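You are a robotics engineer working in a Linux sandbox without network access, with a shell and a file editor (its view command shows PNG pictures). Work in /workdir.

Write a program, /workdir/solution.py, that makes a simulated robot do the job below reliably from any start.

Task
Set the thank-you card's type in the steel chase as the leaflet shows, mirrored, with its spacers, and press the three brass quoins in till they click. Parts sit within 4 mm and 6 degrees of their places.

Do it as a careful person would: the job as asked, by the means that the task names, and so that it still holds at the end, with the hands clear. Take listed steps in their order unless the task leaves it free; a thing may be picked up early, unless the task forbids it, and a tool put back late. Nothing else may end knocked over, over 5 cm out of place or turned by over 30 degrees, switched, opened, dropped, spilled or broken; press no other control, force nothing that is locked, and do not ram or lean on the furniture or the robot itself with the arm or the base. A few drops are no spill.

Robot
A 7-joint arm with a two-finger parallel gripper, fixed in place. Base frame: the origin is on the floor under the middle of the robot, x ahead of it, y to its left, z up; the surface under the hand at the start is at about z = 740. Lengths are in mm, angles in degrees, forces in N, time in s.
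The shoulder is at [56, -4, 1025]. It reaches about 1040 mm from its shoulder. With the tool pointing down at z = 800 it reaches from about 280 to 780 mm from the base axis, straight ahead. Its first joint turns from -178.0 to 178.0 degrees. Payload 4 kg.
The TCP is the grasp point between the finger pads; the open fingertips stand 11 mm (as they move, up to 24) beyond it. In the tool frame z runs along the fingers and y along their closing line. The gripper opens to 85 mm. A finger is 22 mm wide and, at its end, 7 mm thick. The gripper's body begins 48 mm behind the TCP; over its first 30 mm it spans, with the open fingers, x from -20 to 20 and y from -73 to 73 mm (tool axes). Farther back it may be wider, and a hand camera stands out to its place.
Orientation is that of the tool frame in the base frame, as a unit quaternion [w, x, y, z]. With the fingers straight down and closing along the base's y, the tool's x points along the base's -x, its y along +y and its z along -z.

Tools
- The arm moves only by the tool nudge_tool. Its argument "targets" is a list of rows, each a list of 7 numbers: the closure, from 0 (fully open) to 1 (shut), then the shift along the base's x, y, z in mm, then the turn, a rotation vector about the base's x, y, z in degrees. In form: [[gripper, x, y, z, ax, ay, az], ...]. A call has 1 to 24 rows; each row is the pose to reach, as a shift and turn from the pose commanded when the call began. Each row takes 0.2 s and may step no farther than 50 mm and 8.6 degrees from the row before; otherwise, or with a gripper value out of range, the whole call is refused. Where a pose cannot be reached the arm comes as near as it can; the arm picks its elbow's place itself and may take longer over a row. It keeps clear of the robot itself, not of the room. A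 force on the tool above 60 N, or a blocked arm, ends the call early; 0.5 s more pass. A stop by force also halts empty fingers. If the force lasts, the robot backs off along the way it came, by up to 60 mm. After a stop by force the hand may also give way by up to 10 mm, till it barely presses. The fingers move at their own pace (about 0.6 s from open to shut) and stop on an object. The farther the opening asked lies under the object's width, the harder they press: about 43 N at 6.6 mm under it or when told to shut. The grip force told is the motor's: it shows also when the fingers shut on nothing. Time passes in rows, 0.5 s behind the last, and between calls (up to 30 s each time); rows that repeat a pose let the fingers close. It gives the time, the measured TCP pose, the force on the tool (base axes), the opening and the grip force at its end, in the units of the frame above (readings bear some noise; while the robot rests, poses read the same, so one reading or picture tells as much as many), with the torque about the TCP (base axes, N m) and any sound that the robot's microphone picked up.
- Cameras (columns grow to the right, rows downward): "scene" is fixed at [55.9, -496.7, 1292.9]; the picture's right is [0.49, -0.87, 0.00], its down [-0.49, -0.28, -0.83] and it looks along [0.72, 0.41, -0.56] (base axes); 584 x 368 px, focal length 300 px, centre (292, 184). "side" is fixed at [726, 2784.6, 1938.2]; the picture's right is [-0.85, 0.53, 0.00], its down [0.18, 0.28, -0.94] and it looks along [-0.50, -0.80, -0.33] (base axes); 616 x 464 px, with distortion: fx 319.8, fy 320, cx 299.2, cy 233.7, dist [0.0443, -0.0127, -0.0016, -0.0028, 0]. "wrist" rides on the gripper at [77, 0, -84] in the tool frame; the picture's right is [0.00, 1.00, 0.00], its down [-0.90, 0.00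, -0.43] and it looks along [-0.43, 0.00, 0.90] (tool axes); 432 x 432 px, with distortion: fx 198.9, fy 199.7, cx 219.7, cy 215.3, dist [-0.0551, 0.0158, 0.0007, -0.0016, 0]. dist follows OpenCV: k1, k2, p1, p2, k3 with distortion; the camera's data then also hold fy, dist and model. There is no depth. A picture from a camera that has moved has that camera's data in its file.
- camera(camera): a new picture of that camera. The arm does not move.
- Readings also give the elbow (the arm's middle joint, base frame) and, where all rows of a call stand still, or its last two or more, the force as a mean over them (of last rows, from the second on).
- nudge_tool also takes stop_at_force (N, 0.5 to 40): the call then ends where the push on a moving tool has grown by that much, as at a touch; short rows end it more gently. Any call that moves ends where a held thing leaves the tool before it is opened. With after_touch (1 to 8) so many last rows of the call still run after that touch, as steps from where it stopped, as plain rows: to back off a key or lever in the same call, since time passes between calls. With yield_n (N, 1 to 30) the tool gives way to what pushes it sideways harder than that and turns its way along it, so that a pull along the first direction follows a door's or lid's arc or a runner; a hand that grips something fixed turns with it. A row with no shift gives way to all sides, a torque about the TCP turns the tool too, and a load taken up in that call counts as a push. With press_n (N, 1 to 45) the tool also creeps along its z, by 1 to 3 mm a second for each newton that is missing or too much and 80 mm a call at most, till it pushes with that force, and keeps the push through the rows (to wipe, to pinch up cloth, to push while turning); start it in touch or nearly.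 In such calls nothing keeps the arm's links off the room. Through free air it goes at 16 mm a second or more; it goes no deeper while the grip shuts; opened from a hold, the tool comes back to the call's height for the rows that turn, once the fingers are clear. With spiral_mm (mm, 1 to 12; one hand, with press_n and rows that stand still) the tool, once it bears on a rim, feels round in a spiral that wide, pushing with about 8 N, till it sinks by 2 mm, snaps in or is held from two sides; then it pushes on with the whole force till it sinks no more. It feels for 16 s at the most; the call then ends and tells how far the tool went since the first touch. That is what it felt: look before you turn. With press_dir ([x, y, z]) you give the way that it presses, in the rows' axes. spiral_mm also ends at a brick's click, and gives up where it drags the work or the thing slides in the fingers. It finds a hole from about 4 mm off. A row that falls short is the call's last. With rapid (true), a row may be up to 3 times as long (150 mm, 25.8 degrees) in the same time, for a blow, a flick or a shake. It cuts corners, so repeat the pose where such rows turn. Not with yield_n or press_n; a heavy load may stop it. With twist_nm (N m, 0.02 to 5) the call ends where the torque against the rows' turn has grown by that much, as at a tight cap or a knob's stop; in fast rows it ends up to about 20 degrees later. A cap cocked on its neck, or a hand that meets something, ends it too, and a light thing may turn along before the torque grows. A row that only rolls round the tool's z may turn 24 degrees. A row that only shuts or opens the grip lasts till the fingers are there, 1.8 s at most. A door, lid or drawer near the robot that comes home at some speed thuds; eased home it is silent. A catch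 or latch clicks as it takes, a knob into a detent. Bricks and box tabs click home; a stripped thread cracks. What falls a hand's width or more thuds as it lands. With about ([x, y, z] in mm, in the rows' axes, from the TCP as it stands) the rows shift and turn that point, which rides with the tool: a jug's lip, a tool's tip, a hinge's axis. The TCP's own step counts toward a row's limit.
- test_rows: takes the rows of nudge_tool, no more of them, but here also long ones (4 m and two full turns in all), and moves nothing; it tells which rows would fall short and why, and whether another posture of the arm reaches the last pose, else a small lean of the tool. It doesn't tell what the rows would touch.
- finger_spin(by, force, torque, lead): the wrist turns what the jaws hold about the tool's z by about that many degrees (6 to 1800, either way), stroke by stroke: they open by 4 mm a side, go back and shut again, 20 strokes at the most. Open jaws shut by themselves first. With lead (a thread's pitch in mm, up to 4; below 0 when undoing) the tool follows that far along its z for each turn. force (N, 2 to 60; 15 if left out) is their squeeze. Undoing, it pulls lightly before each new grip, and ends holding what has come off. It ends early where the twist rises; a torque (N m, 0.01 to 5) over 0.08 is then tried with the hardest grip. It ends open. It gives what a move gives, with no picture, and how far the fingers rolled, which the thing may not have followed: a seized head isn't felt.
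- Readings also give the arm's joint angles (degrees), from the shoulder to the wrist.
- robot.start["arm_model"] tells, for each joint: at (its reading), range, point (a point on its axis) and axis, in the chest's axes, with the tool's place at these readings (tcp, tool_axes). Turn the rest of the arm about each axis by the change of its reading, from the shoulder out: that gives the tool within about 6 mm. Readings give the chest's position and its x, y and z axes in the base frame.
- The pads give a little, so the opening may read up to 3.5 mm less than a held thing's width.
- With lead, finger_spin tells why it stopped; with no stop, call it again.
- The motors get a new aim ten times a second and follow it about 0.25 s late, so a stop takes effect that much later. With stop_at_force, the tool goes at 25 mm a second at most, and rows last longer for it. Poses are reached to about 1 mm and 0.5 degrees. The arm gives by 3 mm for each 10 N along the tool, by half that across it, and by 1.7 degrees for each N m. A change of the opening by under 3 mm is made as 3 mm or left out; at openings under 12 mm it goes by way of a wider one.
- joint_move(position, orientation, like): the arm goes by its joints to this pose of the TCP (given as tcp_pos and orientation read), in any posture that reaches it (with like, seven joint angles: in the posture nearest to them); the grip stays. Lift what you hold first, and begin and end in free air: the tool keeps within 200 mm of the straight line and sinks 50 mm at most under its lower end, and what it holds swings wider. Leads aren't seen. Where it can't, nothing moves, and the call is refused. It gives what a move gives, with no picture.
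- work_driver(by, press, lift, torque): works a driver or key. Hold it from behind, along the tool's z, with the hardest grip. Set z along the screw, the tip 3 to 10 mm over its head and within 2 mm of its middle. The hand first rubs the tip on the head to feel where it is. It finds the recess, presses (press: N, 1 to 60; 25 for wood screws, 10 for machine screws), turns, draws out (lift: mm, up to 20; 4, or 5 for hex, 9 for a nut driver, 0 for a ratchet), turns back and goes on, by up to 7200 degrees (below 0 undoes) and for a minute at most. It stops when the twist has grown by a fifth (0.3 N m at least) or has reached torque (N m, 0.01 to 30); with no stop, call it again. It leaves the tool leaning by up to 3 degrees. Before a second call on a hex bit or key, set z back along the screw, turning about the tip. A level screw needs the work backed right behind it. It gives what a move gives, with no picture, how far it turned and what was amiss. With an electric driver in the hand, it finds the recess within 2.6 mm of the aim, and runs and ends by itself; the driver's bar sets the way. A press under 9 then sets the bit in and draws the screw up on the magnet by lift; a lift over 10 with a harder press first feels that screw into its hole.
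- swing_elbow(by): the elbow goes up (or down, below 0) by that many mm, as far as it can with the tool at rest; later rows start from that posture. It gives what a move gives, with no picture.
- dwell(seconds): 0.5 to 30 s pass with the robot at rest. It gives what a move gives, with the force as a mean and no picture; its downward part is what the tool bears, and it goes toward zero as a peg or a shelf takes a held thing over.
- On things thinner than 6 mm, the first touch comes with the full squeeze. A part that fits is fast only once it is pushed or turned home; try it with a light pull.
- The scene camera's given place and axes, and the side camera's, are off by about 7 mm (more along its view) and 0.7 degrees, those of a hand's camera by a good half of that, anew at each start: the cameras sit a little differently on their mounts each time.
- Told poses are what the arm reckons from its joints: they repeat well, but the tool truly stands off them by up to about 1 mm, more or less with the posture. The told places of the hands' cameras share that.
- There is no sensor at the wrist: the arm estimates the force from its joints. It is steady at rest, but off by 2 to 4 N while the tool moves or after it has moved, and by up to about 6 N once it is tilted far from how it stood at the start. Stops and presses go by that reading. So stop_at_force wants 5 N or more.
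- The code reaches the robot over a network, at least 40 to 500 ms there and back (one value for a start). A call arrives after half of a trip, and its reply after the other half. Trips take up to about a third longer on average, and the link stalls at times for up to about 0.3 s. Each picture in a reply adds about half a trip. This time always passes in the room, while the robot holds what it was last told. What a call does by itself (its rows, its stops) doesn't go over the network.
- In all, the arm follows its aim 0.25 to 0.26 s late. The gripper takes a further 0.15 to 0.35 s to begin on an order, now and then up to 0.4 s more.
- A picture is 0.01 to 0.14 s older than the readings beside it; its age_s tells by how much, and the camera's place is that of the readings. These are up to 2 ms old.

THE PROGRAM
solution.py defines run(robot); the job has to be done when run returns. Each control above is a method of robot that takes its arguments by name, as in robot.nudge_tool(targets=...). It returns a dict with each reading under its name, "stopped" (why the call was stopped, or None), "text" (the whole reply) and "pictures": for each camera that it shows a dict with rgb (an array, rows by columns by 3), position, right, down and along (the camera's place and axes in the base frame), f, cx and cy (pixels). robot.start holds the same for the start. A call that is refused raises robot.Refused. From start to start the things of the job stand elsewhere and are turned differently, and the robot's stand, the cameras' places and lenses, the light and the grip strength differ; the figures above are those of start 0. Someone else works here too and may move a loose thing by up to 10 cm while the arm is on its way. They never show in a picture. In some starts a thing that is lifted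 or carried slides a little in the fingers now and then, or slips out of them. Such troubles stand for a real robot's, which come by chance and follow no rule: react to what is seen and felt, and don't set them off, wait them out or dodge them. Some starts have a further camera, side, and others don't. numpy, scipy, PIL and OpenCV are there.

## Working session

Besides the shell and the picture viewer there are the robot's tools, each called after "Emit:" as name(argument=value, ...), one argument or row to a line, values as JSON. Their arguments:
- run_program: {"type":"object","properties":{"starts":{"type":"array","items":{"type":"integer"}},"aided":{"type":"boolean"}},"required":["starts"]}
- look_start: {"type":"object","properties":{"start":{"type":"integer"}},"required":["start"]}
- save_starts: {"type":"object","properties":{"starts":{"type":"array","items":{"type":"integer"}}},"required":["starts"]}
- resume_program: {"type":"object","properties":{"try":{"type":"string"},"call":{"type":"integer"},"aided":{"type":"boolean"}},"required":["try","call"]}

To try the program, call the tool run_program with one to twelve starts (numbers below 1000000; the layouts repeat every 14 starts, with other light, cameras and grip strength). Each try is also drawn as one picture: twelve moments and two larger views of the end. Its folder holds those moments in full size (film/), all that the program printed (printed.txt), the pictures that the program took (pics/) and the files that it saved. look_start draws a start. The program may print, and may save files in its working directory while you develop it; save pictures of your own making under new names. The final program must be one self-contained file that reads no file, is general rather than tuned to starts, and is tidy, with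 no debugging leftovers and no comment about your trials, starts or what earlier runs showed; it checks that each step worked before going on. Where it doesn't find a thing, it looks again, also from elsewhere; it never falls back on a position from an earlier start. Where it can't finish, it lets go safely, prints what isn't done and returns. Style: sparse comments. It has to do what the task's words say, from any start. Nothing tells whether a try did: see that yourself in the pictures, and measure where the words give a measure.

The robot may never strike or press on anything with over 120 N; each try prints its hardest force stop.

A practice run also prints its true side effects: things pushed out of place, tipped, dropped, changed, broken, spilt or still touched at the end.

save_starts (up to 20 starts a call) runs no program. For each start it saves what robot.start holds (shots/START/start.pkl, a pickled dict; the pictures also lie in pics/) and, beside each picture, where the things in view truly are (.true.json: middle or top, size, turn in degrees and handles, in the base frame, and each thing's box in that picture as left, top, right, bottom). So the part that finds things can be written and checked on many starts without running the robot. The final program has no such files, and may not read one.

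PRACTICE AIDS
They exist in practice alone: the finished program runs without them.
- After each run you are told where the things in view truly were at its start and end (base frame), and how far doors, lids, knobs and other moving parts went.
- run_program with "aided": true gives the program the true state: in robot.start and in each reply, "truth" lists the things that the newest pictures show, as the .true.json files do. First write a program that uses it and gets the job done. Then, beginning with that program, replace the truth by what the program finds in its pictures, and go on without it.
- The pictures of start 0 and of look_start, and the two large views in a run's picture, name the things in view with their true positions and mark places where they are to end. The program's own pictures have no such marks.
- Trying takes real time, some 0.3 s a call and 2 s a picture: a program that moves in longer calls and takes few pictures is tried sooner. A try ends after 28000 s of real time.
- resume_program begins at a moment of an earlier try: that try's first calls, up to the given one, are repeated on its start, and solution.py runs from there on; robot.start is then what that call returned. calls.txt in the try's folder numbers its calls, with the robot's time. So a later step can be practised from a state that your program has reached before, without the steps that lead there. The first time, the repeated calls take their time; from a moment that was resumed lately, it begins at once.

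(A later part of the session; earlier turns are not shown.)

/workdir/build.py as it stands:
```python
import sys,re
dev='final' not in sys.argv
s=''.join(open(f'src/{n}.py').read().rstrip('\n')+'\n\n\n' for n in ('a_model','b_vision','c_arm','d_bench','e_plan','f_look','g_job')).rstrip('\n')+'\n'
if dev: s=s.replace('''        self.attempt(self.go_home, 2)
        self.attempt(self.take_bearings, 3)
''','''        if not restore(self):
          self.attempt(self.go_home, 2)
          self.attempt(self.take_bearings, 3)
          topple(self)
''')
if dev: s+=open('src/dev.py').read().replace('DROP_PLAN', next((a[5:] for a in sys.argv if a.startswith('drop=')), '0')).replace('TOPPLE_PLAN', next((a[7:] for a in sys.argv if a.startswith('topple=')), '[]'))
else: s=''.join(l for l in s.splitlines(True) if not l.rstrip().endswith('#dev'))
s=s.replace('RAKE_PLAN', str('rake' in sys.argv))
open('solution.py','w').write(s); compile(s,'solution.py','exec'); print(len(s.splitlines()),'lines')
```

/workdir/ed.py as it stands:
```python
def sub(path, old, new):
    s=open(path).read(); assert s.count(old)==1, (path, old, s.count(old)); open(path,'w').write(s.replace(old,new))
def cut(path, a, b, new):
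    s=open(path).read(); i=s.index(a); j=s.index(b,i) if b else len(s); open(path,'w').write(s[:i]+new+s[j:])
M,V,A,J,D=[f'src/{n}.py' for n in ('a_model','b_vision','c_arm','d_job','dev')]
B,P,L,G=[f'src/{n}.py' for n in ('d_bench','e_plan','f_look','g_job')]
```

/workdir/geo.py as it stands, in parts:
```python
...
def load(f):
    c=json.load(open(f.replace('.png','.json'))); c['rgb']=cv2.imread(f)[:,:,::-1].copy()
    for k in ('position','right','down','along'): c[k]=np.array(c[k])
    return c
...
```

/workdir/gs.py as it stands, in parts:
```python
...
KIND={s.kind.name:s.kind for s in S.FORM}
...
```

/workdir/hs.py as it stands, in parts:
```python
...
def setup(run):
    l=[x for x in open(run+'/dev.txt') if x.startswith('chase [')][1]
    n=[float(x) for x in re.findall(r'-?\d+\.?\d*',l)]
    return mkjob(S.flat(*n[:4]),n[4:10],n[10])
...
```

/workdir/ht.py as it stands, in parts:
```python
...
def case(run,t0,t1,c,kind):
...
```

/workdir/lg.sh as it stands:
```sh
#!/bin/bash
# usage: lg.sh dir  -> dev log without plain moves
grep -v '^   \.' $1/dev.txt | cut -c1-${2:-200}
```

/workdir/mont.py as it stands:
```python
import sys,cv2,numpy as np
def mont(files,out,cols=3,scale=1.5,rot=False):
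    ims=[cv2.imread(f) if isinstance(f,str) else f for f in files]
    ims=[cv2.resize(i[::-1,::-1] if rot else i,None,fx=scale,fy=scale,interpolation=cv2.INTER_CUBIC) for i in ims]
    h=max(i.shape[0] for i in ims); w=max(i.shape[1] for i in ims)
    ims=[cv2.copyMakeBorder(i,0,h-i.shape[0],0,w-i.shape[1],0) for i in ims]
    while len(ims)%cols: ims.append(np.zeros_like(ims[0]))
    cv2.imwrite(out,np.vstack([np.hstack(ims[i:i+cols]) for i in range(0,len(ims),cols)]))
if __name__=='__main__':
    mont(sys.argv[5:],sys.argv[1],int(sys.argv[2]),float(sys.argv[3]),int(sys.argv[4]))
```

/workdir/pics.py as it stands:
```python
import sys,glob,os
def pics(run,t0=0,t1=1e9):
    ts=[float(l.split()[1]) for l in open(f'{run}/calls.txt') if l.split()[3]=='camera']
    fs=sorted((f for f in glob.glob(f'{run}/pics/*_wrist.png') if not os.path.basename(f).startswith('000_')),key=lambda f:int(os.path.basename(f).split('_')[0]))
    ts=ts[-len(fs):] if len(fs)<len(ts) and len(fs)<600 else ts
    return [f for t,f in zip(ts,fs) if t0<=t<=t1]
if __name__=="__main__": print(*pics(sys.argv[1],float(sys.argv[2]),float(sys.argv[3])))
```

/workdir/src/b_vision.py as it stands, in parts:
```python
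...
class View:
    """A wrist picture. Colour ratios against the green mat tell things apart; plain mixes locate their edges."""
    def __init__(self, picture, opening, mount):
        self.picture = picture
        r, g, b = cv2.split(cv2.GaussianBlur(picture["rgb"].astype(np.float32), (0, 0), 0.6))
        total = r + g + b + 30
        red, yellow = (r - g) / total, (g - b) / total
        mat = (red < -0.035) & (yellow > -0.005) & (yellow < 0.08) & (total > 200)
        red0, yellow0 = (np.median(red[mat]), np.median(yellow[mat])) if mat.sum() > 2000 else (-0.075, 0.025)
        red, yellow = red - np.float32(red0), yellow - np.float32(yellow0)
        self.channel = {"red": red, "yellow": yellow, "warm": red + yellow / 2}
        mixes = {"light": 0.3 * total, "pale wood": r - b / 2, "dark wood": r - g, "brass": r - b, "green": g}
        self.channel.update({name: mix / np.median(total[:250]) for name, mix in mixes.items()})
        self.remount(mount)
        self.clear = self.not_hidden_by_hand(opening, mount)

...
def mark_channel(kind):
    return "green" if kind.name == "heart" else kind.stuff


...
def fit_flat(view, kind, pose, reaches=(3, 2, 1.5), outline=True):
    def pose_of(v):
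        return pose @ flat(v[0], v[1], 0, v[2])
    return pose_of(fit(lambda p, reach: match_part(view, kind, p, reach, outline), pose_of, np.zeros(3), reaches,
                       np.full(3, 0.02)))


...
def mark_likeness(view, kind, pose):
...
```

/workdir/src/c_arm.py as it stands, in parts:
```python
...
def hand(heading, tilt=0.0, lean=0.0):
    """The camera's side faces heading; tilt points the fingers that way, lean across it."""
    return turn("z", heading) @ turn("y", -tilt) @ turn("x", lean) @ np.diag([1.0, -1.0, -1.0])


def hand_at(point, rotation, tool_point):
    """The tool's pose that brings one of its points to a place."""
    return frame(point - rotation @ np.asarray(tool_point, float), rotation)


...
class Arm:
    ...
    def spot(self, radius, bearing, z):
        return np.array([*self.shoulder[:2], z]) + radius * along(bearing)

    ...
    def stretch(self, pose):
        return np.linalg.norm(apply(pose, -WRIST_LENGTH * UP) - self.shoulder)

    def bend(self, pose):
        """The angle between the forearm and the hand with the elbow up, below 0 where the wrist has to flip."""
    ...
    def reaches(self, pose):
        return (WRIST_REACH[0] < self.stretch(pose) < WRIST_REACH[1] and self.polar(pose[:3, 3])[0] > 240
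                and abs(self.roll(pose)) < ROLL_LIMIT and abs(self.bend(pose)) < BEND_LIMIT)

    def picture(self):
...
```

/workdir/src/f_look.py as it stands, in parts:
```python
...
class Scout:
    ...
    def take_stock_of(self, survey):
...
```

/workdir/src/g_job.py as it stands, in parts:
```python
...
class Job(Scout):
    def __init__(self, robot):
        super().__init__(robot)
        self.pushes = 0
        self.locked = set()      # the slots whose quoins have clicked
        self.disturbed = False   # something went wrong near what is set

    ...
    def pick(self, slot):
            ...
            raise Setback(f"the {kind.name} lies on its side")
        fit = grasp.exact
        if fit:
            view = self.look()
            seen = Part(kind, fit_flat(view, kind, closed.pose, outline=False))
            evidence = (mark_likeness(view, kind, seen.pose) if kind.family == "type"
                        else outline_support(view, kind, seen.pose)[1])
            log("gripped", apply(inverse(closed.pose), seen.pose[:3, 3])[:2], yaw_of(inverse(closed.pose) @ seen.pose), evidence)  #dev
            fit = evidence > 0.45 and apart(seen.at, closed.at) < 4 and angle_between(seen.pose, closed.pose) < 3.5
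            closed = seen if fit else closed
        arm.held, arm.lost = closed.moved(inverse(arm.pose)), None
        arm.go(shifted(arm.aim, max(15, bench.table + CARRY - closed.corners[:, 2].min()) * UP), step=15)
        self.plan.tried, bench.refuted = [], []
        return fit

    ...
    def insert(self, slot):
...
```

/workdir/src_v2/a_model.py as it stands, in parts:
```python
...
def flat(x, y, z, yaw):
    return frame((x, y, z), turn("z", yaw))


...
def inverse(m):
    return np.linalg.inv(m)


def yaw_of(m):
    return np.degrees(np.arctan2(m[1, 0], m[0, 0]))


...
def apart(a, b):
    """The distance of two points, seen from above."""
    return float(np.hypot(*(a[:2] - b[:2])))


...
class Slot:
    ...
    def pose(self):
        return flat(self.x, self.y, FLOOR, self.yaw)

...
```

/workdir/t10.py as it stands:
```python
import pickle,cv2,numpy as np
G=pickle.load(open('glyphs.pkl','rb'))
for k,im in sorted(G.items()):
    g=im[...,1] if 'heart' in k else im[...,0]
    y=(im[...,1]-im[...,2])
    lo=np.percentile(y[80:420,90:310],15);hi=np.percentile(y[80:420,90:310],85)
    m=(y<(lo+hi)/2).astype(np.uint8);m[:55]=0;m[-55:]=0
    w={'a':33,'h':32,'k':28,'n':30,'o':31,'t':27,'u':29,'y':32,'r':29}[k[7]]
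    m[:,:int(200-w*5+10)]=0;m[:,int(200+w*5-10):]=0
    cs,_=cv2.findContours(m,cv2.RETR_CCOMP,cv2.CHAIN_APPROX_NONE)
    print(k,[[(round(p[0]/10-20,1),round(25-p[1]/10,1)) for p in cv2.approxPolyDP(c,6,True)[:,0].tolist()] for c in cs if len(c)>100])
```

```bash
cd /workdir && cat > gs2.py <<'EOF'
from gs import *
import collections
S.log=lambda *a: None
d=pickle.load(open('/tmp/gs.pkl','rb'))
real=S.mark_channel
res=collections.defaultdict(list)
for tag,run,f,g,w,mount,table,ev in d:
    if KIND[g[0]].family!='type' or (g[0]!='heart' and hash(f)%3): continue
    kind=KIND[g[0]]; v=S.View(geo.load(f),w,mount); pose=S.flat(g[1],g[2],table,g[3])
    r,gg,b=cv2.split(cv2.GaussianBlur(v.picture["rgb"].astype(np.float32),(0,0),0.6)); m=np.median((r+gg+b+30)[:250])
    v.channel['gb5']=(gg-b/2)/m; v.channel['gb8']=(gg-0.8*b)/m; v.channel['grb']=(gg-0.3*r-0.4*b)/m*1.5
    for ch in (('green','gb5','gb8','grb','yellow') if g[0]=='heart' else ('pale wood','yellow','warm')):
        S.mark_channel=lambda k: ch
        p=S.fit_flat(v,kind,pose,(3,2,1.5) if tag=='grip' else (7,4,2,1.5),outline=tag!='grip'); rel=S.inverse(pose)@p
        q=S.fit_flat(v,kind,pose@S.flat(0,0,0,180),outline=tag!='grip')
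        res[tag,g[0]=='heart',ch].append((S.mark_likeness(v,kind,p),S.mark_likeness(v,kind,q) if kind.period==360 else 0,*rel[:2,3],S.yaw_of(rel)))
for k in sorted(res):
    a=np.array(res[k]); a=a[a[:,0]>0.3] if k[0]=='refit' else a
    print(k,len(a),'like',np.round(np.percentile(a[:,0],[0,5,50]),2),'wrong',np.round(np.percentile(a[:,1],[50,95,100]),2),'mean',np.round(a[:,2:].mean(0),2),'sd',np.round(a[:,2:].std(0),2))
EOF
python3 gs2.py
```

```text
('grip', False, 'pale wood') 125 like [0.6  0.7  0.83] wrong [0.07 0.64 0.69] mean [-0.04  0.05 -0.09] sd [0.91 0.5  0.35]
('grip', False, 'warm') 125 like [0.74 0.85 0.93] wrong [0.1  0.69 0.76] mean [-0.05  0.14 -0.15] sd [0.93 0.5  0.52]
('grip', False, 'yellow') 125 like [0.61 0.79 0.91] wrong [0.17 0.68 0.75] mean [-0.05  0.14 -0.08] sd [0.9  0.49 0.52]
('grip', True, 'gb5') 108 like [0.53 0.62 0.72] wrong [0.35 0.41 0.51] mean [-0.02  0.4  -0.32] sd [0.68 0.4  0.66]
('grip', True, 'gb8') 108 like [0.6  0.68 0.85] wrong [0.38 0.45 0.52] mean [-0.03  0.39 -0.19] sd [0.7  0.4  0.56]
('grip', True, 'grb') 108 like [0.75 0.8  0.87] wrong [0.41 0.52 0.6 ] mean [-0.04  0.43 -0.13] sd [0.78 0.4  0.37]
('grip', True, 'green') 108 like [0.36 0.4  0.6 ] wrong [0.28 0.43 0.64] mean [-0.02  0.41 -0.36] sd [0.67 0.4  0.74]
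('grip', True, 'yellow') 108 like [0.76 0.79 0.95] wrong [0.42 0.5  0.59] mean [-0.07  0.53 -0.02] sd [0.74 0.42 0.49]
('refit', False, 'pale wood') 139 like [0.51 0.6  0.96] wrong [0.16 0.52 0.61] mean [ 0.14 -0.02 -0.39] sd [0.91 1.45 1.32]
('refit', False, 'warm') 135 like [0.3  0.49 0.96] wrong [0.09 0.54 0.56] mean [ 0.2   0.08 -0.14] sd [0.91 1.45 1.11]
('refit', False, 'yellow') 136 like [0.33 0.43 0.97] wrong [0.12 0.54 0.58] mean [ 0.23  0.28 -0.27] sd [0.96 1.57 1.32]
('refit', True, 'gb5') 128 like [0.79 0.9  0.94] wrong [0.55 0.63 0.68] mean [-0.01  0.18 -0.  ] sd [0.84 0.85 0.52]
('refit', True, 'gb8') 128 like [0.9  0.94 0.97] wrong [0.56 0.61 0.66] mean [-0.02  0.17 -0.  ] sd [0.85 0.85 0.52]
('refit', True, 'grb') 128 like [0.89 0.96 0.98] wrong [0.58 0.63 0.66] mean [-0.01  0.17 -0.  ] sd [0.85 0.85 0.52]
('refit', True, 'green') 128 like [0.66 0.82 0.9 ] wrong [0.54 0.63 0.69] mean [-0.    0.17 -0.  ] sd [0.84 0.85 0.52]
('refit', True, 'yellow') 128 like [0.95 0.97 0.98] wrong [0.57 0.59 0.62] mean [-0.03  0.16  0.01] sd [0.85 0.85 0.52]
```

```bash
cd /workdir && cat > /tmp/e6.py <<'EOF'
import sys; sys.path.insert(0,'/workdir')
from ed import *
sub(V,'''        mixes = {"light": 0.3 * total, "pale wood": r - b / 2, "dark wood": r - g, "brass": r - b, "green": g}
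''','''        mixes = {"light": 0.3 * total, "pale wood": r - b / 2, "dark wood": r - g, "brass": r - b,
                 "not red": 1.5 * g - 0.45 * r - 0.6 * b}
''')
sub(V,'''return "green" if kind.name''','''return "not red" if kind.name''')
sub(G,'''            fit = evidence > 0.45 and apart(''','''            fit = evidence > 0.45 - 0.05 * self.regrips and apart(''')
sub(G,'''            closed = seen if fit else closed
''','''            closed = seen if fit else closed
            self.regrips = 0 if fit else self.regrips + 1
''')
sub(G,'''        self.pushes = 0
        self.locked''','''        self.pushes = self.regrips = 0
        self.locked''')
EOF
python3 /tmp/e6.py; python3 build.py; cat runs/02[0-4]_*/dev.txt | grep -v "^   \." | awk '/^   measure/{name=$2; if($2=="wide"||$2=="narrow")name=$2"_"$3; if($NF>0.7){ok[name]++; if($NF<0.78)low[name]++; if(!(name in mn)||$NF<mn[name])mn[name]=$NF} else bad[name]++} END{for(k in ok) print k, ok[k], "low",low[k], "fails",bad[k], mn[k]}'; grep -h "not where" runs/02[0-4]_*/dev.txt | head; ls tv.py t9.py t10.py; head -30 tv.py
```

```text
2128 lines
narrow_dark 61 low  fails 16 0.9
A 138 low  fails  0.93
N 143 low  fails  0.92
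quoin 90 low 3 fails  0.75
O 121 low  fails  0.92
T 135 low  fails  0.94
U 125 low  fails  0.92
narrow_pale 134 low  fails 4 1
H 137 low  fails  0.92
heart 239 low 1 fails  0.76
wide_pale 38 low  fails  1
K 148 low  fails 144 0.9
Y 118 low  fails  0.92
wide_dark 41 low 1 fails  0.71
t10.py
t9.py
tv.py
import sys,glob,json,time
exec(open('src/a_model.py').read()+open('src/b_vision.py').read())
from geo import load
np.set_printoptions(precision=2,suppress=True,linewidth=200)
def tname(k): return k.name if k.family=='spacer' else 'heart ornament' if k.name=='heart' else f'letter {k.name.lower()} type'
if __name__=='__main__':
  for st in map(int,sys.argv[1:]):
    t0=time.time()
    V=[View(load(f),85,np.zeros(6)) for f in sorted(glob.glob(f'runs/007_start{st}/pics/*wrist.png'))[1:]]
    T=json.load(open(f'runs/007_start{st}/truth.json'))
    c=search_chase(V[:8],740)
    R=[calibrate(V[8:12],c@flat(0,0,0,a),np.zeros(6)) for a in (0,180)]
    c,m,q=max(R,key=lambda r:r[2]);print(st,'chase',c[:3,3],yaw_of(c).round(2),T[0]['centre'],T[0]['yaw'],m,[r[2].round(2) for r in R],round(time.time()-t0,1))
    c,m,q=calibrate(V[8:12],c,m,740,(2,1.5));np.save(f'runs/007_start{st}/m.npy',m)
    V=[View(v.picture,85,m) for v in V]
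    best={};t0=time.time();errs=[]
    for i,v in enumerate(V):
        for p in find_parts(v,740,lambda P:np.ones(len(P),bool))[0]:
            t=min(T,key=lambda t:np.linalg.norm(t['centre'][:2]-p.at[:2]));d=np.linalg.norm(t['centre'][:2]-p.at[:2])
            if p.kind is QUOIN and d>25: best.setdefault(('q',round(p.at[0]/40),round(p.at[1]/40)),[]).append(round(p.score,2));continue
            a=wrap(yaw_of(p.pose)-t['yaw'],p.kind.period)
            if t['name']!=tname(p.kind) or d>4.5 or abs(a)>3: print('   BAD',i,p.kind.name,p.at,round(p.score,2),round(p.distance),t['name'],round(d,1),round(a,1))
            else:
                errs.append((d,abs(a),p.score))
                if i<8: best.setdefault((t['name'],*t['centre']),[]).append(round(p.score,2))
    print('   missing',[t['name'] for t in T[1:] if (t['name'],*t['centre']) not in best],'quoins',[(k[1:],np.array(v)) for k,v in best.items() if k[0]=='q'])
    print('   min best',min(max(v) for v in best.values()),'min n',min(len(v) for v in best.values()),np.percentile(errs,[5,50,95],axis=0).T.ravel(),'s/view',round((time.time()-t0)/len(V),2))
```

```bash
cd /workdir && grep -c "measure K.* \(-\?0\.[0-6]\|-\?0$\)" runs/02[0-4]_*/dev.txt | grep -v ":0"; cat > gs3.py <<'EOF'
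from gs import *
from multiprocessing import Pool
S.log=lambda *a: None
def one(run):
    j=setup(run); fs=pics(run,0,200)[:11]
    if len(glob.glob(run+'/pics/*wrist.png'))>=600: return run,None
    views=[S.View(geo.load(f),14,j.mount) for f in fs]
    j.surveys=1; j.take_stock_of(views)
    return run,len(j.bench.loose),sorted(round(p.score,2) for p in j.bench.loose)[:3],[round(p.score,2) for p in j.bench.loose if p.kind.name=='heart'],[l.split()[1] for l in open(run+'/dev.txt') if l.startswith('stock')][0]
if __name__=="__main__":
    with Pool(4) as p:
        for r in p.map(one,sorted(glob.glob('runs/02[04]_*'))): print(*r)
EOF
nproc; python3 gs3.py
```

```text
runs/020_start15/dev.txt:3
runs/020_start18/dev.txt:3
runs/020_start21/dev.txt:3
runs/020_start22/dev.txt:3
runs/020_start23/dev.txt:3
runs/020_start24/dev.txt:3
runs/020_start25/dev.txt:3
runs/020_start26/dev.txt:3
runs/020_start27/dev.txt:3
runs/020_start42/dev.txt:3
runs/021_start15/dev.txt:3
runs/021_start18/dev.txt:3
runs/021_start22/dev.txt:3
runs/021_start25/dev.txt:3
runs/021_start26/dev.txt:3
runs/021_start42/dev.txt:1
runs/022_start16/dev.txt:3
runs/022_start17/dev.txt:1
runs/022_start19/dev.txt:3
runs/022_start21/dev.txt:1
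runs/022_start23/dev.txt:3
runs/022_start24/dev.txt:3
runs/022_start42/dev.txt:1
runs/023_start15/dev.txt:5
runs/023_start17/dev.txt:79
runs/023_start18/dev.txt:5
runs/023_start20/dev.txt:5
runs/023_start21/dev.txt:11
runs/023_start22/dev.txt:6
runs/023_start27/dev.txt:2
runs/023_start42/dev.txt:4
runs/024_start17/dev.txt:79
runs/024_start27/dev.txt:6
runs/024_start29/dev.txt:5
runs/024_start30/dev.txt:6
runs/024_start32/dev.txt:5
runs/024_start33/dev.txt:11
runs/024_start34/dev.txt:1
2
runs/020_start15 18 [np.float64(0.92), 0.93, 0.94] [0.97, 0.99] 18
runs/020_start18 18 [0.92, 0.95, 0.95] [0.99, 0.99] 18
runs/020_start21 18 [np.float64(0.91), 0.93, np.float64(0.96)] [0.99, 0.98] 18
runs/020_start22 18 [0.94, 0.94, np.float64(0.95)] [0.99, 0.98] 18
runs/020_start23 18 [0.94, 0.95, 0.95] [0.99, 0.99] 18
runs/020_start24 18 [0.93, 0.96, 0.96] [0.99, 0.99] 18
runs/020_start25 18 [0.92, 0.95, 0.96] [0.99, 0.99] 18
runs/020_start26 17 [0.94, 0.95, 0.95] [0.99] 17
runs/020_start27 18 [np.float64(0.91), 0.94, 0.94] [0.99, 0.99] 18
runs/020_start42 18 [0.91, 0.95, 0.96] [0.99, 0.99] 18
runs/024_start17 18 [0.94, 0.95, 0.95] [0.98, 0.99] 18
runs/024_start27 18 [np.float64(0.91), 0.94, 0.95] [0.99, 0.99] 18
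runs/024_start29 18 [0.93, 0.94, 0.96] [0.98, 0.99] 18
runs/024_start30 18 [0.77, np.float64(0.9), 0.93] [0.99, 0.99] 18
runs/024_start31 18 [0.93, 0.95, 0.95] [0.99, 0.99] 18
runs/024_start32 18 [0.92, 0.95, 0.95] [0.98, 0.99] 18
runs/024_start33 18 [np.float64(0.89), 0.9, 0.92] [0.98, 0.99] 18
runs/024_start34 18 [0.95, 0.97, 0.97] [0.99, 0.99] 18
```

```bash
cd /workdir && ./lg.sh runs/024_start17 150 | awk '/measure K/ && $NF<0.7 {if(!n++) s=NR} END{print s}' ; ./lg.sh runs/024_start17 150 | grep -n "measure K\|form checked\|SETBACK\|=====" | awk '!/measure K/ || (++c%12==1)' | head -60;  grep "^stock" runs/024_start30/dev.txt | cut -c1-700
```

```text
202
25:===== wide dark spacer 164.7
37:===== wide pale spacer 205.2
43:SETBACK 221.7 the wide pale spacer slipped out 
60:===== K 273.1
70:   measure K 0 0 [0.73 -0.21 0] -0.26 0.98
71:===== N 300.9
87:===== A 348.5
103:===== H 396.7
114:===== T 426.7
125:===== narrow pale spacer 457.2
140:===== heart 501.9
151:===== U 528.9
167:===== O 580.5
181:===== Y 634.6
192:===== heart 662
199:SETBACK 681.1 the heart slipped out 
213:   measure K 8 10 [11.42 -4.51 0] 0.79 0.49
222:form checked ['wide dark spacer', 'K']
225:form checked 
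231:SETBACK 705 the heart slipped out 
244:   measure K -4 10 [11.19 0.79 0] 0.26 0.63
254:form checked ['wide dark spacer', 'K']
257:form checked 
273:===== narrow pale spacer 758.6
288:===== narrow dark spacer 805.2
295:SETBACK 824.4 the narrow dark spacer slipped out 
320:   measure K 4 10 [11.02 -4.21 -0] 0.63 0.5
332:form checked ['wide dark spacer', 'K']
335:form checked 
358:   measure K 0 10 [11.27 0.62 -0] 0.51 0.63
371:form checked ['wide dark spacer', 'K']
374:form checked 
375:===== quoin 922.6
382:SETBACK 938.8 the quoin slipped out 
412:   measure K 8 5 [5.73 -8.21 -0] -0.26 -0.02
426:form checked ['wide dark spacer', 'K']
429:form checked 
442:===== quoin 1050.6
459:===== quoin 1105.8
483:   measure K -4 5 [5.73 3.79 -0] -0.26 -0.37
498:form checked ['wide dark spacer', 'K']
501:form checked 
stock 18 ['U(482,237,22;0.96)', 'Y(552,320,-169;0.98)', 'H(485,380,42;0.98)', 'K(651,347,105;0.91)', 'H(798,360,-0;0.77)', 'heart(635,467,144;0.97)', 'heart(655,-68,-130;0.97)', 'A(776,-8,-173;0.98)', 'quoin(688,-3,143;0.96)', 'T(679,114,89;0.96)', 'O(609,236,10;0.96)', 'wide dark spa(868,-350,85;0.96)', 'narrow pale s(561,-474,162;1.00)', 'quoin(718,-388,169;0.96)', 'quoin(677,-290,4;0.94)', 'narrow dark s(719,-170,21;1.00)', 'wide pale spa(449,-372,8;1.00)', 'narrow pale s(514,-268,15;1.00)'] spots [[903 201] [939 390] [869 1] [902 339] [989 -505] [880 -68] [964 -457] [938 -353] [862 -129]]
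```

```bash
cd /workdir && ./lg.sh runs/024_start32 150 | grep -A62 "SETBACK 1053" | cut -c1-130; echo; ./lg.sh runs/024_start27 150 | grep -A42 "SETBACK 1377" | cut -c1-130
```

```text
SETBACK 1053.3 the O slipped out 
examine [475. -89.] 7 ['Y(443,-71,170;0.97)'] spots 
examine [ 624. -150.] 7 ['quoin(746,-281,49;0.93)', 'narrow dark s(566,-308,3;0.99)', 'Y(443,-71,170;0.97)'] spots 
examine [ 624. -150.] 7 ['quoin(746,-281,49;0.93)', 'narrow dark s(566,-308,3;0.99)', 'Y(443,-71,170;0.97)'] spots 
examine [ 624. -150.] 7 ['quoin(746,-281,49;0.93)', 'narrow dark s(566,-308,3;0.99)', 'Y(443,-71,170;0.97)'] spots 
examine [ 624. -150.] 7 ['quoin(746,-281,49;0.93)', 'Y(443,-71,170;0.97)', 'narrow dark s(566,-308,3;0.99)'] spots 
examine [ 624. -150.] 7 ['quoin(746,-281,49;0.93)', 'Y(443,-71,170;0.97)', 'narrow dark s(566,-308,3;0.99)'] spots 
examine [ 624. -150.] 7 ['quoin(746,-281,49;0.93)', 'Y(443,-71,170;0.97)', 'narrow dark s(566,-308,3;0.99)'] spots 
stock 6 ['Y(443,-70,170;0.97)', 'heart(572,211,149;0.98)', 'quoin(748,-624,57;0.92)', 'quoin(746,-280,49;0.95)', 'narrow dark s(56
examine [ 491. -512.] 6  spots [[491 -511]]
examine [ 491. -511.] 6  spots [[490 -513]]
examine [ 490. -513.] 6  spots [[489 -509]]
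examine [ 489. -509.] 6  spots [[491 -510]]
examine [ 491. -510.] 6  spots [[493 -511]]
examine [ 493. -511.] 6  spots [[493 -514]]
   locate 6 quoin 1.42
   contrast [0.93 0.36 0.02] [0.34 0.28]
   contrast [0.93 0.36 0.02] [0.34 0.28]
   contrast [-0.93 -0.36 -0.02] [1.15]
   contrast [-0.93 -0.36 -0.02] [1.15]
located quoin [490.42 -512.43 755.7] [-0.93 -0.36 -0.02] low 0.09
examine [ 624. -150.] 7 ['Y(443,-70,170;0.97)', 'quoin(746,-280,49;0.95)', 'narrow dark s(566,-307,3;1.00)'] spots 
examine [ 624. -150.] 7 ['Y(443,-70,170;0.97)', 'quoin(746,-280,49;0.95)', 'narrow dark s(566,-307,3;1.00)'] spots 
examine [ 624. -150.] 7 ['Y(443,-70,170;0.97)', 'quoin(746,-280,49;0.95)', 'narrow dark s(566,-307,3;1.00)'] spots 
examine [ 624. -150.] 7 ['Y(443,-70,170;0.97)', 'quoin(746,-280,49;0.95)', 'narrow dark s(566,-307,3;0.99)'] spots 
examine [ 624. -150.] 7 ['Y(443,-70,170;0.97)', 'quoin(746,-280,49;0.95)', 'narrow dark s(566,-308,3;0.99)'] spots 
examine [ 624. -150.] 7 ['Y(443,-70,170;0.97)', 'quoin(746,-280,49;0.95)', 'narrow dark s(566,-308,3;0.99)'] spots 
stock 6 ['Y(443,-70,170;0.95)', 'heart(572,211,149;0.98)', 'quoin(748,-624,56;0.93)', 'narrow dark s(566,-308,3;1.00)', 'quoin(745
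examine [ 491. -513.] 6  spots [[491 -511]]
examine [ 491. -511.] 6  spots [[490 -513]]
examine [ 490. -513.] 6  spots [[490 -508]]
examine [ 490. -508.] 6  spots [[491 -510]]
examine [ 491. -510.] 6  spots [[493 -510]]
examine [ 493. -510.] 6  spots [[493 -513]]
   locate 6 quoin 1.45
   contrast [0.93 0.36 -0.04] [0.37]
   contrast [0.93 0.36 -0.04] [0.37]
   contrast [-0.93 -0.36 0.04] [1.13]
   contrast [-0.93 -0.36 0.04] [1.13]
located quoin [490.29 -512.51 755.42] [-0.93 -0.36 0.04] low -0.06
examine [ 853. -280.] 7 ['quoin(746,-280,49;0.94)'] spots [[874 -151] [889 -248] [853 -280]]
examine [ 853. -280.] 7 ['quoin(746,-280,49;0.94)'] spots [[874 -151] [889 -248] [853 -280]]
examine [ 853. -280.] 7 ['quoin(746,-280,49;0.94)'] spots [[874 -151] [889 -248] [853 -280]]
examine [ 853. -280.] 7 ['quoin(746,-280,49;0.94)'] spots [[874 -151] [889 -248] [853 -280] [889 -378] [866 -225]]
examine [ 853. -280.] 7 ['quoin(746,-280,49;0.94)'] spots [[874 -151] [889 -248] [853 -280] [889 -378] [866 -225] [866 -287]]
examine [ 866. -287.] 7 ['quoin(745,-280,49;0.96)'] spots [[874 -151] [889 -248] [853 -280] [889 -378] [866 -225] [866 -287] [877 
   locate 6 O 46.51
   on top O 31 42 [863.53 -313.9] 168 778.75 [-1.75 -0.21]
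   contrast [-0.88 0.01 0.48] [0.49 0.11 0.08 0.23 0.22 0.22]
   contrast [-0.88 0.01 0.48] [0.45 0.06 0.06 0.16 0.15 0.16]
   contrast [0.88 -0.01 -0.48] 
   contrast [0.88 -0.01 -0.48] 
examine [ 923. -491.] 7  spots [[958 -607] [971 -623] [934 -493] [894 -364]]
examine [ 934. -493.] 7  spots [[958 -607] [971 -623] [894 -364] [973 -639] [936 -488]]
examine [ 936. -488.] 7  spots [[958 -607] [894 -364] [976 -628] [935 -486] [896 -327]]
examine [ 935. -486.] 7  spots [[958 -607] [894 -364] [896 -327] [976 -614] [932 -499] [926 -384]]
examine [ 932. -499.] 7  spots [[958 -607] [894 -364] [896 -327] [975 -610] [931 -501] [921 -386] [864 -351]]
examine [ 931. -501.] 7  spots [[958 -607] [894 -364] [896 -327] [921 -386] [864 -351] [973 -616] [937 -494] [895 -344]]
   on top O 31 42 [965.12 -589.95] 90 784.06 [0.54 0.44]
   contrast [0.38 -0.46 0.8] 
   contrast [0.38 -0.46 0.8] 
   contrast [-0.38 0.46 -0.8] 
   contrast [-0.38 0.46 -0.8] 

SETBACK 1377.7 the narrow dark spacer slipped out 
examine [391. -62.] 3  spots [[391 -62] [496 -154]]
examine [391. -62.] 3  spots [[496 -154]]
examine [391. -62.] 3  spots [[496 -154]]
examine [391. -62.] 3  spots [[496 -154]]
examine [391. -62.] 3  spots [[505 -157]]
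examine [481. -56.] 3  spots [[498 -182] [487 -154]]
examine [481. -56.] 3  spots [[498 -182] [487 -154]]
examine [481. -56.] 3  spots [[498 -182] [483 -183] [473 -153]]
examine [481. -56.] 3  spots [[498 -182] [483 -183] [485 -157]]
examine [481. -56.] 3  spots [[498 -182] [499 -158]]
examine [481. -56.] 3  spots [[505 -178] [494 -154]]
examine [ 494. -154.] 3  spots [[505 -178] [492 -157]]
examine [ 492. -157.] 3  spots [[490 -182] [481 -154]]
examine [ 481. -154.] 3  spots [[490 -182] [477 -157]]
examine [ 477. -157.] 3  spots [[490 -182] [477 -157]]
examine [ 477. -157.] 3  spots [[490 -182]]
examine [ 490. -182.] 3  spots [[490 -182] [499 -156]]
   locate 6 narrow dark spacer 2.67
stock 3 ['quoin(643,-329,69;0.94)', 'quoin(699,-230,57;0.94)', 'quoin(751,-121,95;0.95)'] spots [[494 -184] [925 357] [872 31] [98
examine [ 494. -184.] 3  spots [[494 -184] [494 -159]]
examine [ 494. -159.] 3  spots [[491 -180] [482 -155]]
examine [ 482. -155.] 3  spots [[491 -180] [480 -159]]
examine [ 480. -159.] 3  spots [[491 -180] [480 -159]]
examine [ 480. -159.] 3  spots [[491 -180]]
examine [ 491. -180.] 3  spots [[491 -180] [500 -156]]
   locate 6 narrow dark spacer 2.58
examine [481. -56.] 3  spots [[498 -182] [487 -153]]
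examine [481. -56.] 3  spots [[498 -182] [487 -153]]
examine [481. -56.] 3  spots [[498 -182] [483 -183] [473 -154]]
examine [481. -56.] 3  spots [[498 -182] [483 -183] [484 -156]]
examine [481. -56.] 3  spots [[498 -182] [499 -157]]
examine [481. -56.] 3  spots [[504 -178] [494 -154]]
stock 3 ['quoin(699,-230,58;0.96)', 'quoin(751,-121,95;0.95)', 'quoin(643,-329,69;0.93)'] spots [[488 -155] [883 386] [905 85] [94
examine [ 488. -155.] 3  spots [[493 -157]]
examine [ 493. -157.] 3  spots [[491 -182] [481 -154]]
examine [ 481. -154.] 3  spots [[491 -182] [478 -157]]
examine [ 478. -157.] 3  spots [[491 -182] [478 -157]]
examine [ 478. -157.] 3  spots [[491 -182]]
examine [ 491. -182.] 3  spots [[491 -182] [499 -156]]
   locate 6 narrow dark spacer 2.68
examine [883. 386.] 3  spots [[883 386] [942 349] [952 310]]
examine [883. 386.] 3  spots [[883 386] [942 349] [952 310] [912 362]]
```

```bash
cd /workdir && python3 mont.py /tmp/m.png 4 1.0 0 $(python3 pics.py runs/024_start32 1053 1200 | cut -d' ' -f1,2,15-18) $(python3 pics.py runs/024_start27 1377 1450 | cut -d' ' -f1,2,6,7,9,12); ./lg.sh runs/024_start32 150 | grep -B8 -A3 "SETBACK 1339" | cut -c1-130; grep -B12 "SETBACK 1053" runs/024_start32/dev.txt | cut -c1-150
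```

```text
examine [ 976. -610.] 7  spots [[958 -607] [975 -608] [933 -500]]
   locate 5 O 46.22
   on top O 31 42 [962.95 -606.95] 102 776.13 [0.37 0.69]
   contrast [0.61 -0.21 0.76] 
   contrast [0.61 -0.21 0.76] 
   contrast [-0.61 0.21 -0.76] 
   contrast [-0.61 0.21 -0.76] 
located O [956.24 -604.68 767.71] [0.61 -0.21 0.76] low 2.23
SETBACK 1339.6 the O is out of reach 
examine [914. 189.] 7  spots [[927 13] [943 239] [914 189] [939 258]]
examine [914. 189.] 7  spots [[927 13] [943 239] [914 189] [939 258]]
examine [914. 189.] 7  spots [[927 13] [914 189] [939 258] [924 -8] [956 236]]
   . pic [0.05 0.37 -0.64] [0.31 0.02 -0.15]
   refit O [-1.17 -0.06] 0.59 1 1 0.97
grasp O [517.88 22.64] 80.8 tilt 0 score 0.97 exact True cost 3.91 tilt 0 roll 77.98 skew 0 w 42 open 56 room 28.67
   . 1041.1 3  [517.9 22.6 789.4] err [0.1 -0.1 -0.3] 0.21 F [-1.5 1.2 0.7] w 56.4 0.1 j [-17 44 -30 102 31 42 51] 
   . 1042.9 5 {'stop_at_force': 7} [517.9 22.6 772.4] err [0.2 -0.6 -0.1] 0.33 F [0.8 2.9 1.9] w 56.4 0.1 j [-16 46 -29 103 33 40 50] 
   . 1045.1 1  [517.9 22.6 772.4] err [0.3 -0.7 0.1] 0.36 F [1.2 3.2 1.9] w 42 16.2 j [-16 46 -29 103 33 40 50] mean force: [1.22, 3.05, 2.04]
closed 42 42
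   . pic [-0.1 -0.24 0.08] [0.28 -0.09 0.24]
gripped [-0.5 -0.02] 0.15 0.91
   . 1047.7 3  [517.8 22.6 812.5] err [0.6 -0.8 0.7] 0.24 F [-0.3 2.2 1.2] w 42 16.5 j [-18 42 -32 101 30 45 52] 
DELIBERATE DROP O 19
   . 1053.3 24  [475.6 -88.9 814.8] err [0.1 -0.2 -0.2] 0.36 F [-1.5 0.4 1.7] w 51.9 0.1 j [-9 34 4 109 -4 37 -38] 
SETBACK 1053.3 the O slipped out 
```

View /tmp/m.png

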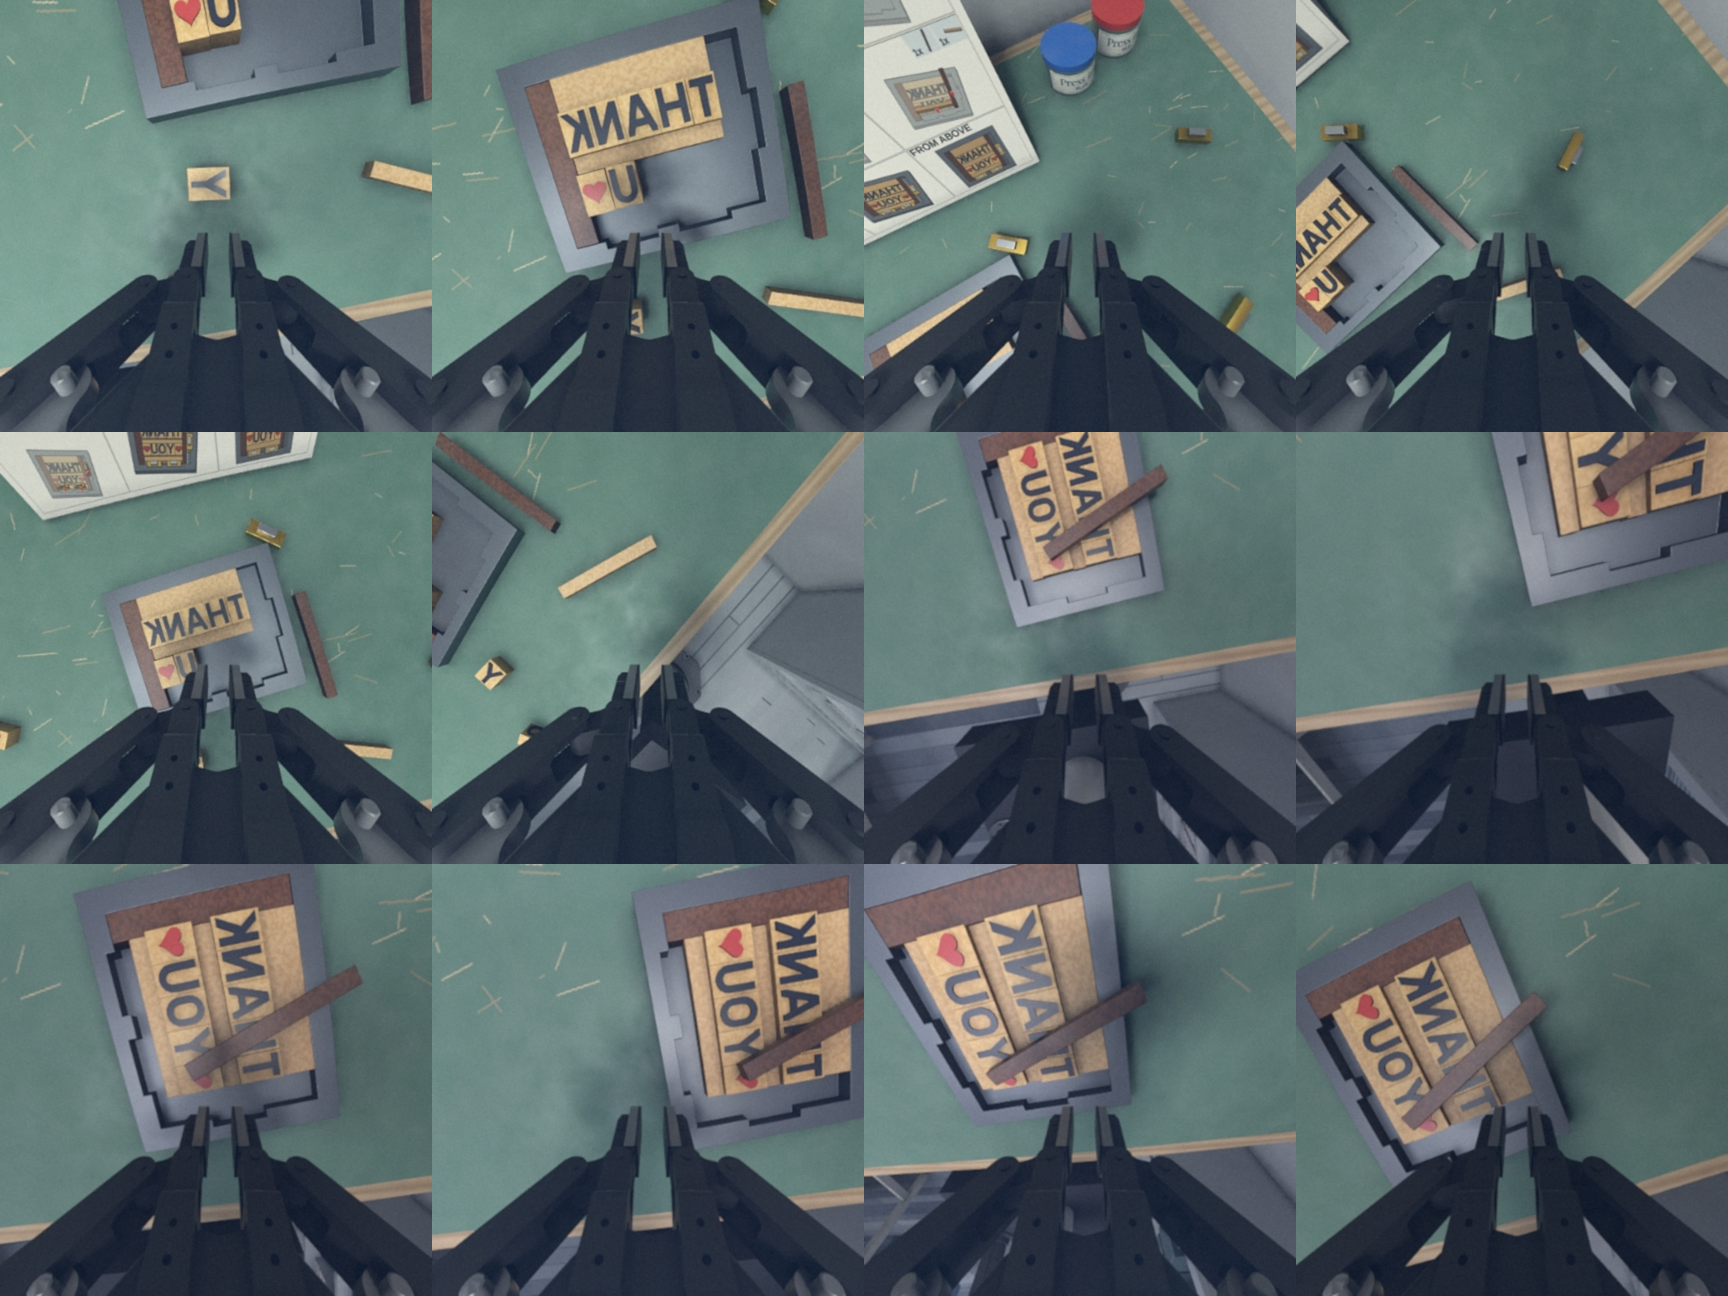

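```bash
cd /workdir && cat > /tmp/h1.py <<'EOF'
import sys; sys.path.insert(0,'/workdir')
from ht import *
ts=[float(l.split()[1]) for l in open('runs/024_start27/calls.txt') if l.split()[3]=='camera']; print([t for t in ts if 1377<t<1470])
a=case('runs/024_start27',1400,1428,(481,-56),'narrow dark spacer')
d=S.DEBUG; q=cv2.resize(cv2.applyColorMap(np.uint8(np.clip(d['quality']*400,0,255)),cv2.COLORMAP_TURBO),(432,432),interpolation=0)
h=cv2.resize(cv2.applyColorMap(np.uint8(np.clip((d['height']-740)*4,0,255)),cv2.COLORMAP_TURBO),(432,432),interpolation=0)
cv2.imwrite('/tmp/m.png',np.hstack([a,np.vstack([q,h])]))
j=setup('runs/024_start27')
for r,t in ((340,5),(340,0),(320,8),(360,0),(380,-5)):
    p=S.hand_at(j.arm.spot(r,0,1040),S.hand(0,t),S.CAMERA_AT); print(r,t,j.arm.reaches(p),j.arm.bend(p),j.arm.stretch(p),p[:3,3])
EOF
python3 /tmp/h1.py
```

```text
[1384.4, 1388.0, 1391.2, 1393.8, 1396.6, 1401.6, 1404.5, 1407.1, 1410.8, 1413.9, 1417.1, 1422.2, 1425.6, 1428.9, 1432.3, 1435.1, 1437.9, 1444.3, 1447.0, 1450.5, 1454.4, 1458.2, 1462.1, 1465.2, 1468.8]
   on top narrow dark spacer 166 17 [458.5 -90.5] 114 778.35 [0.01 0.05]
   contrast [0.05 0.01 1] 
   contrast [0.05 0.01 1] 
   contrast [-0.05 -0.01 -1] 
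   contrast [-0.05 -0.01 -1] 
runs/024_start27 8 1.7s (array([458.1, -90.6, 770.9]), 114, 3, 22, np.True_)
340 5 True 48.00490485971211 336.3147038588374 [330.88553788   0.         948.22705395]
340 0 True 54.70651873610397 355.5513078305295 [323.15   0.   954.6 ]
320 8 True 44.111064992679154 310.51945771046996 [315.78328174   0.         944.73565412]
360 0 True 54.87458007356339 370.59780422986853 [343.15   0.   954.6 ]
380 -5 True 61.91612435016529 405.3521394605427 [355.99933702   0.         961.62289161]
```

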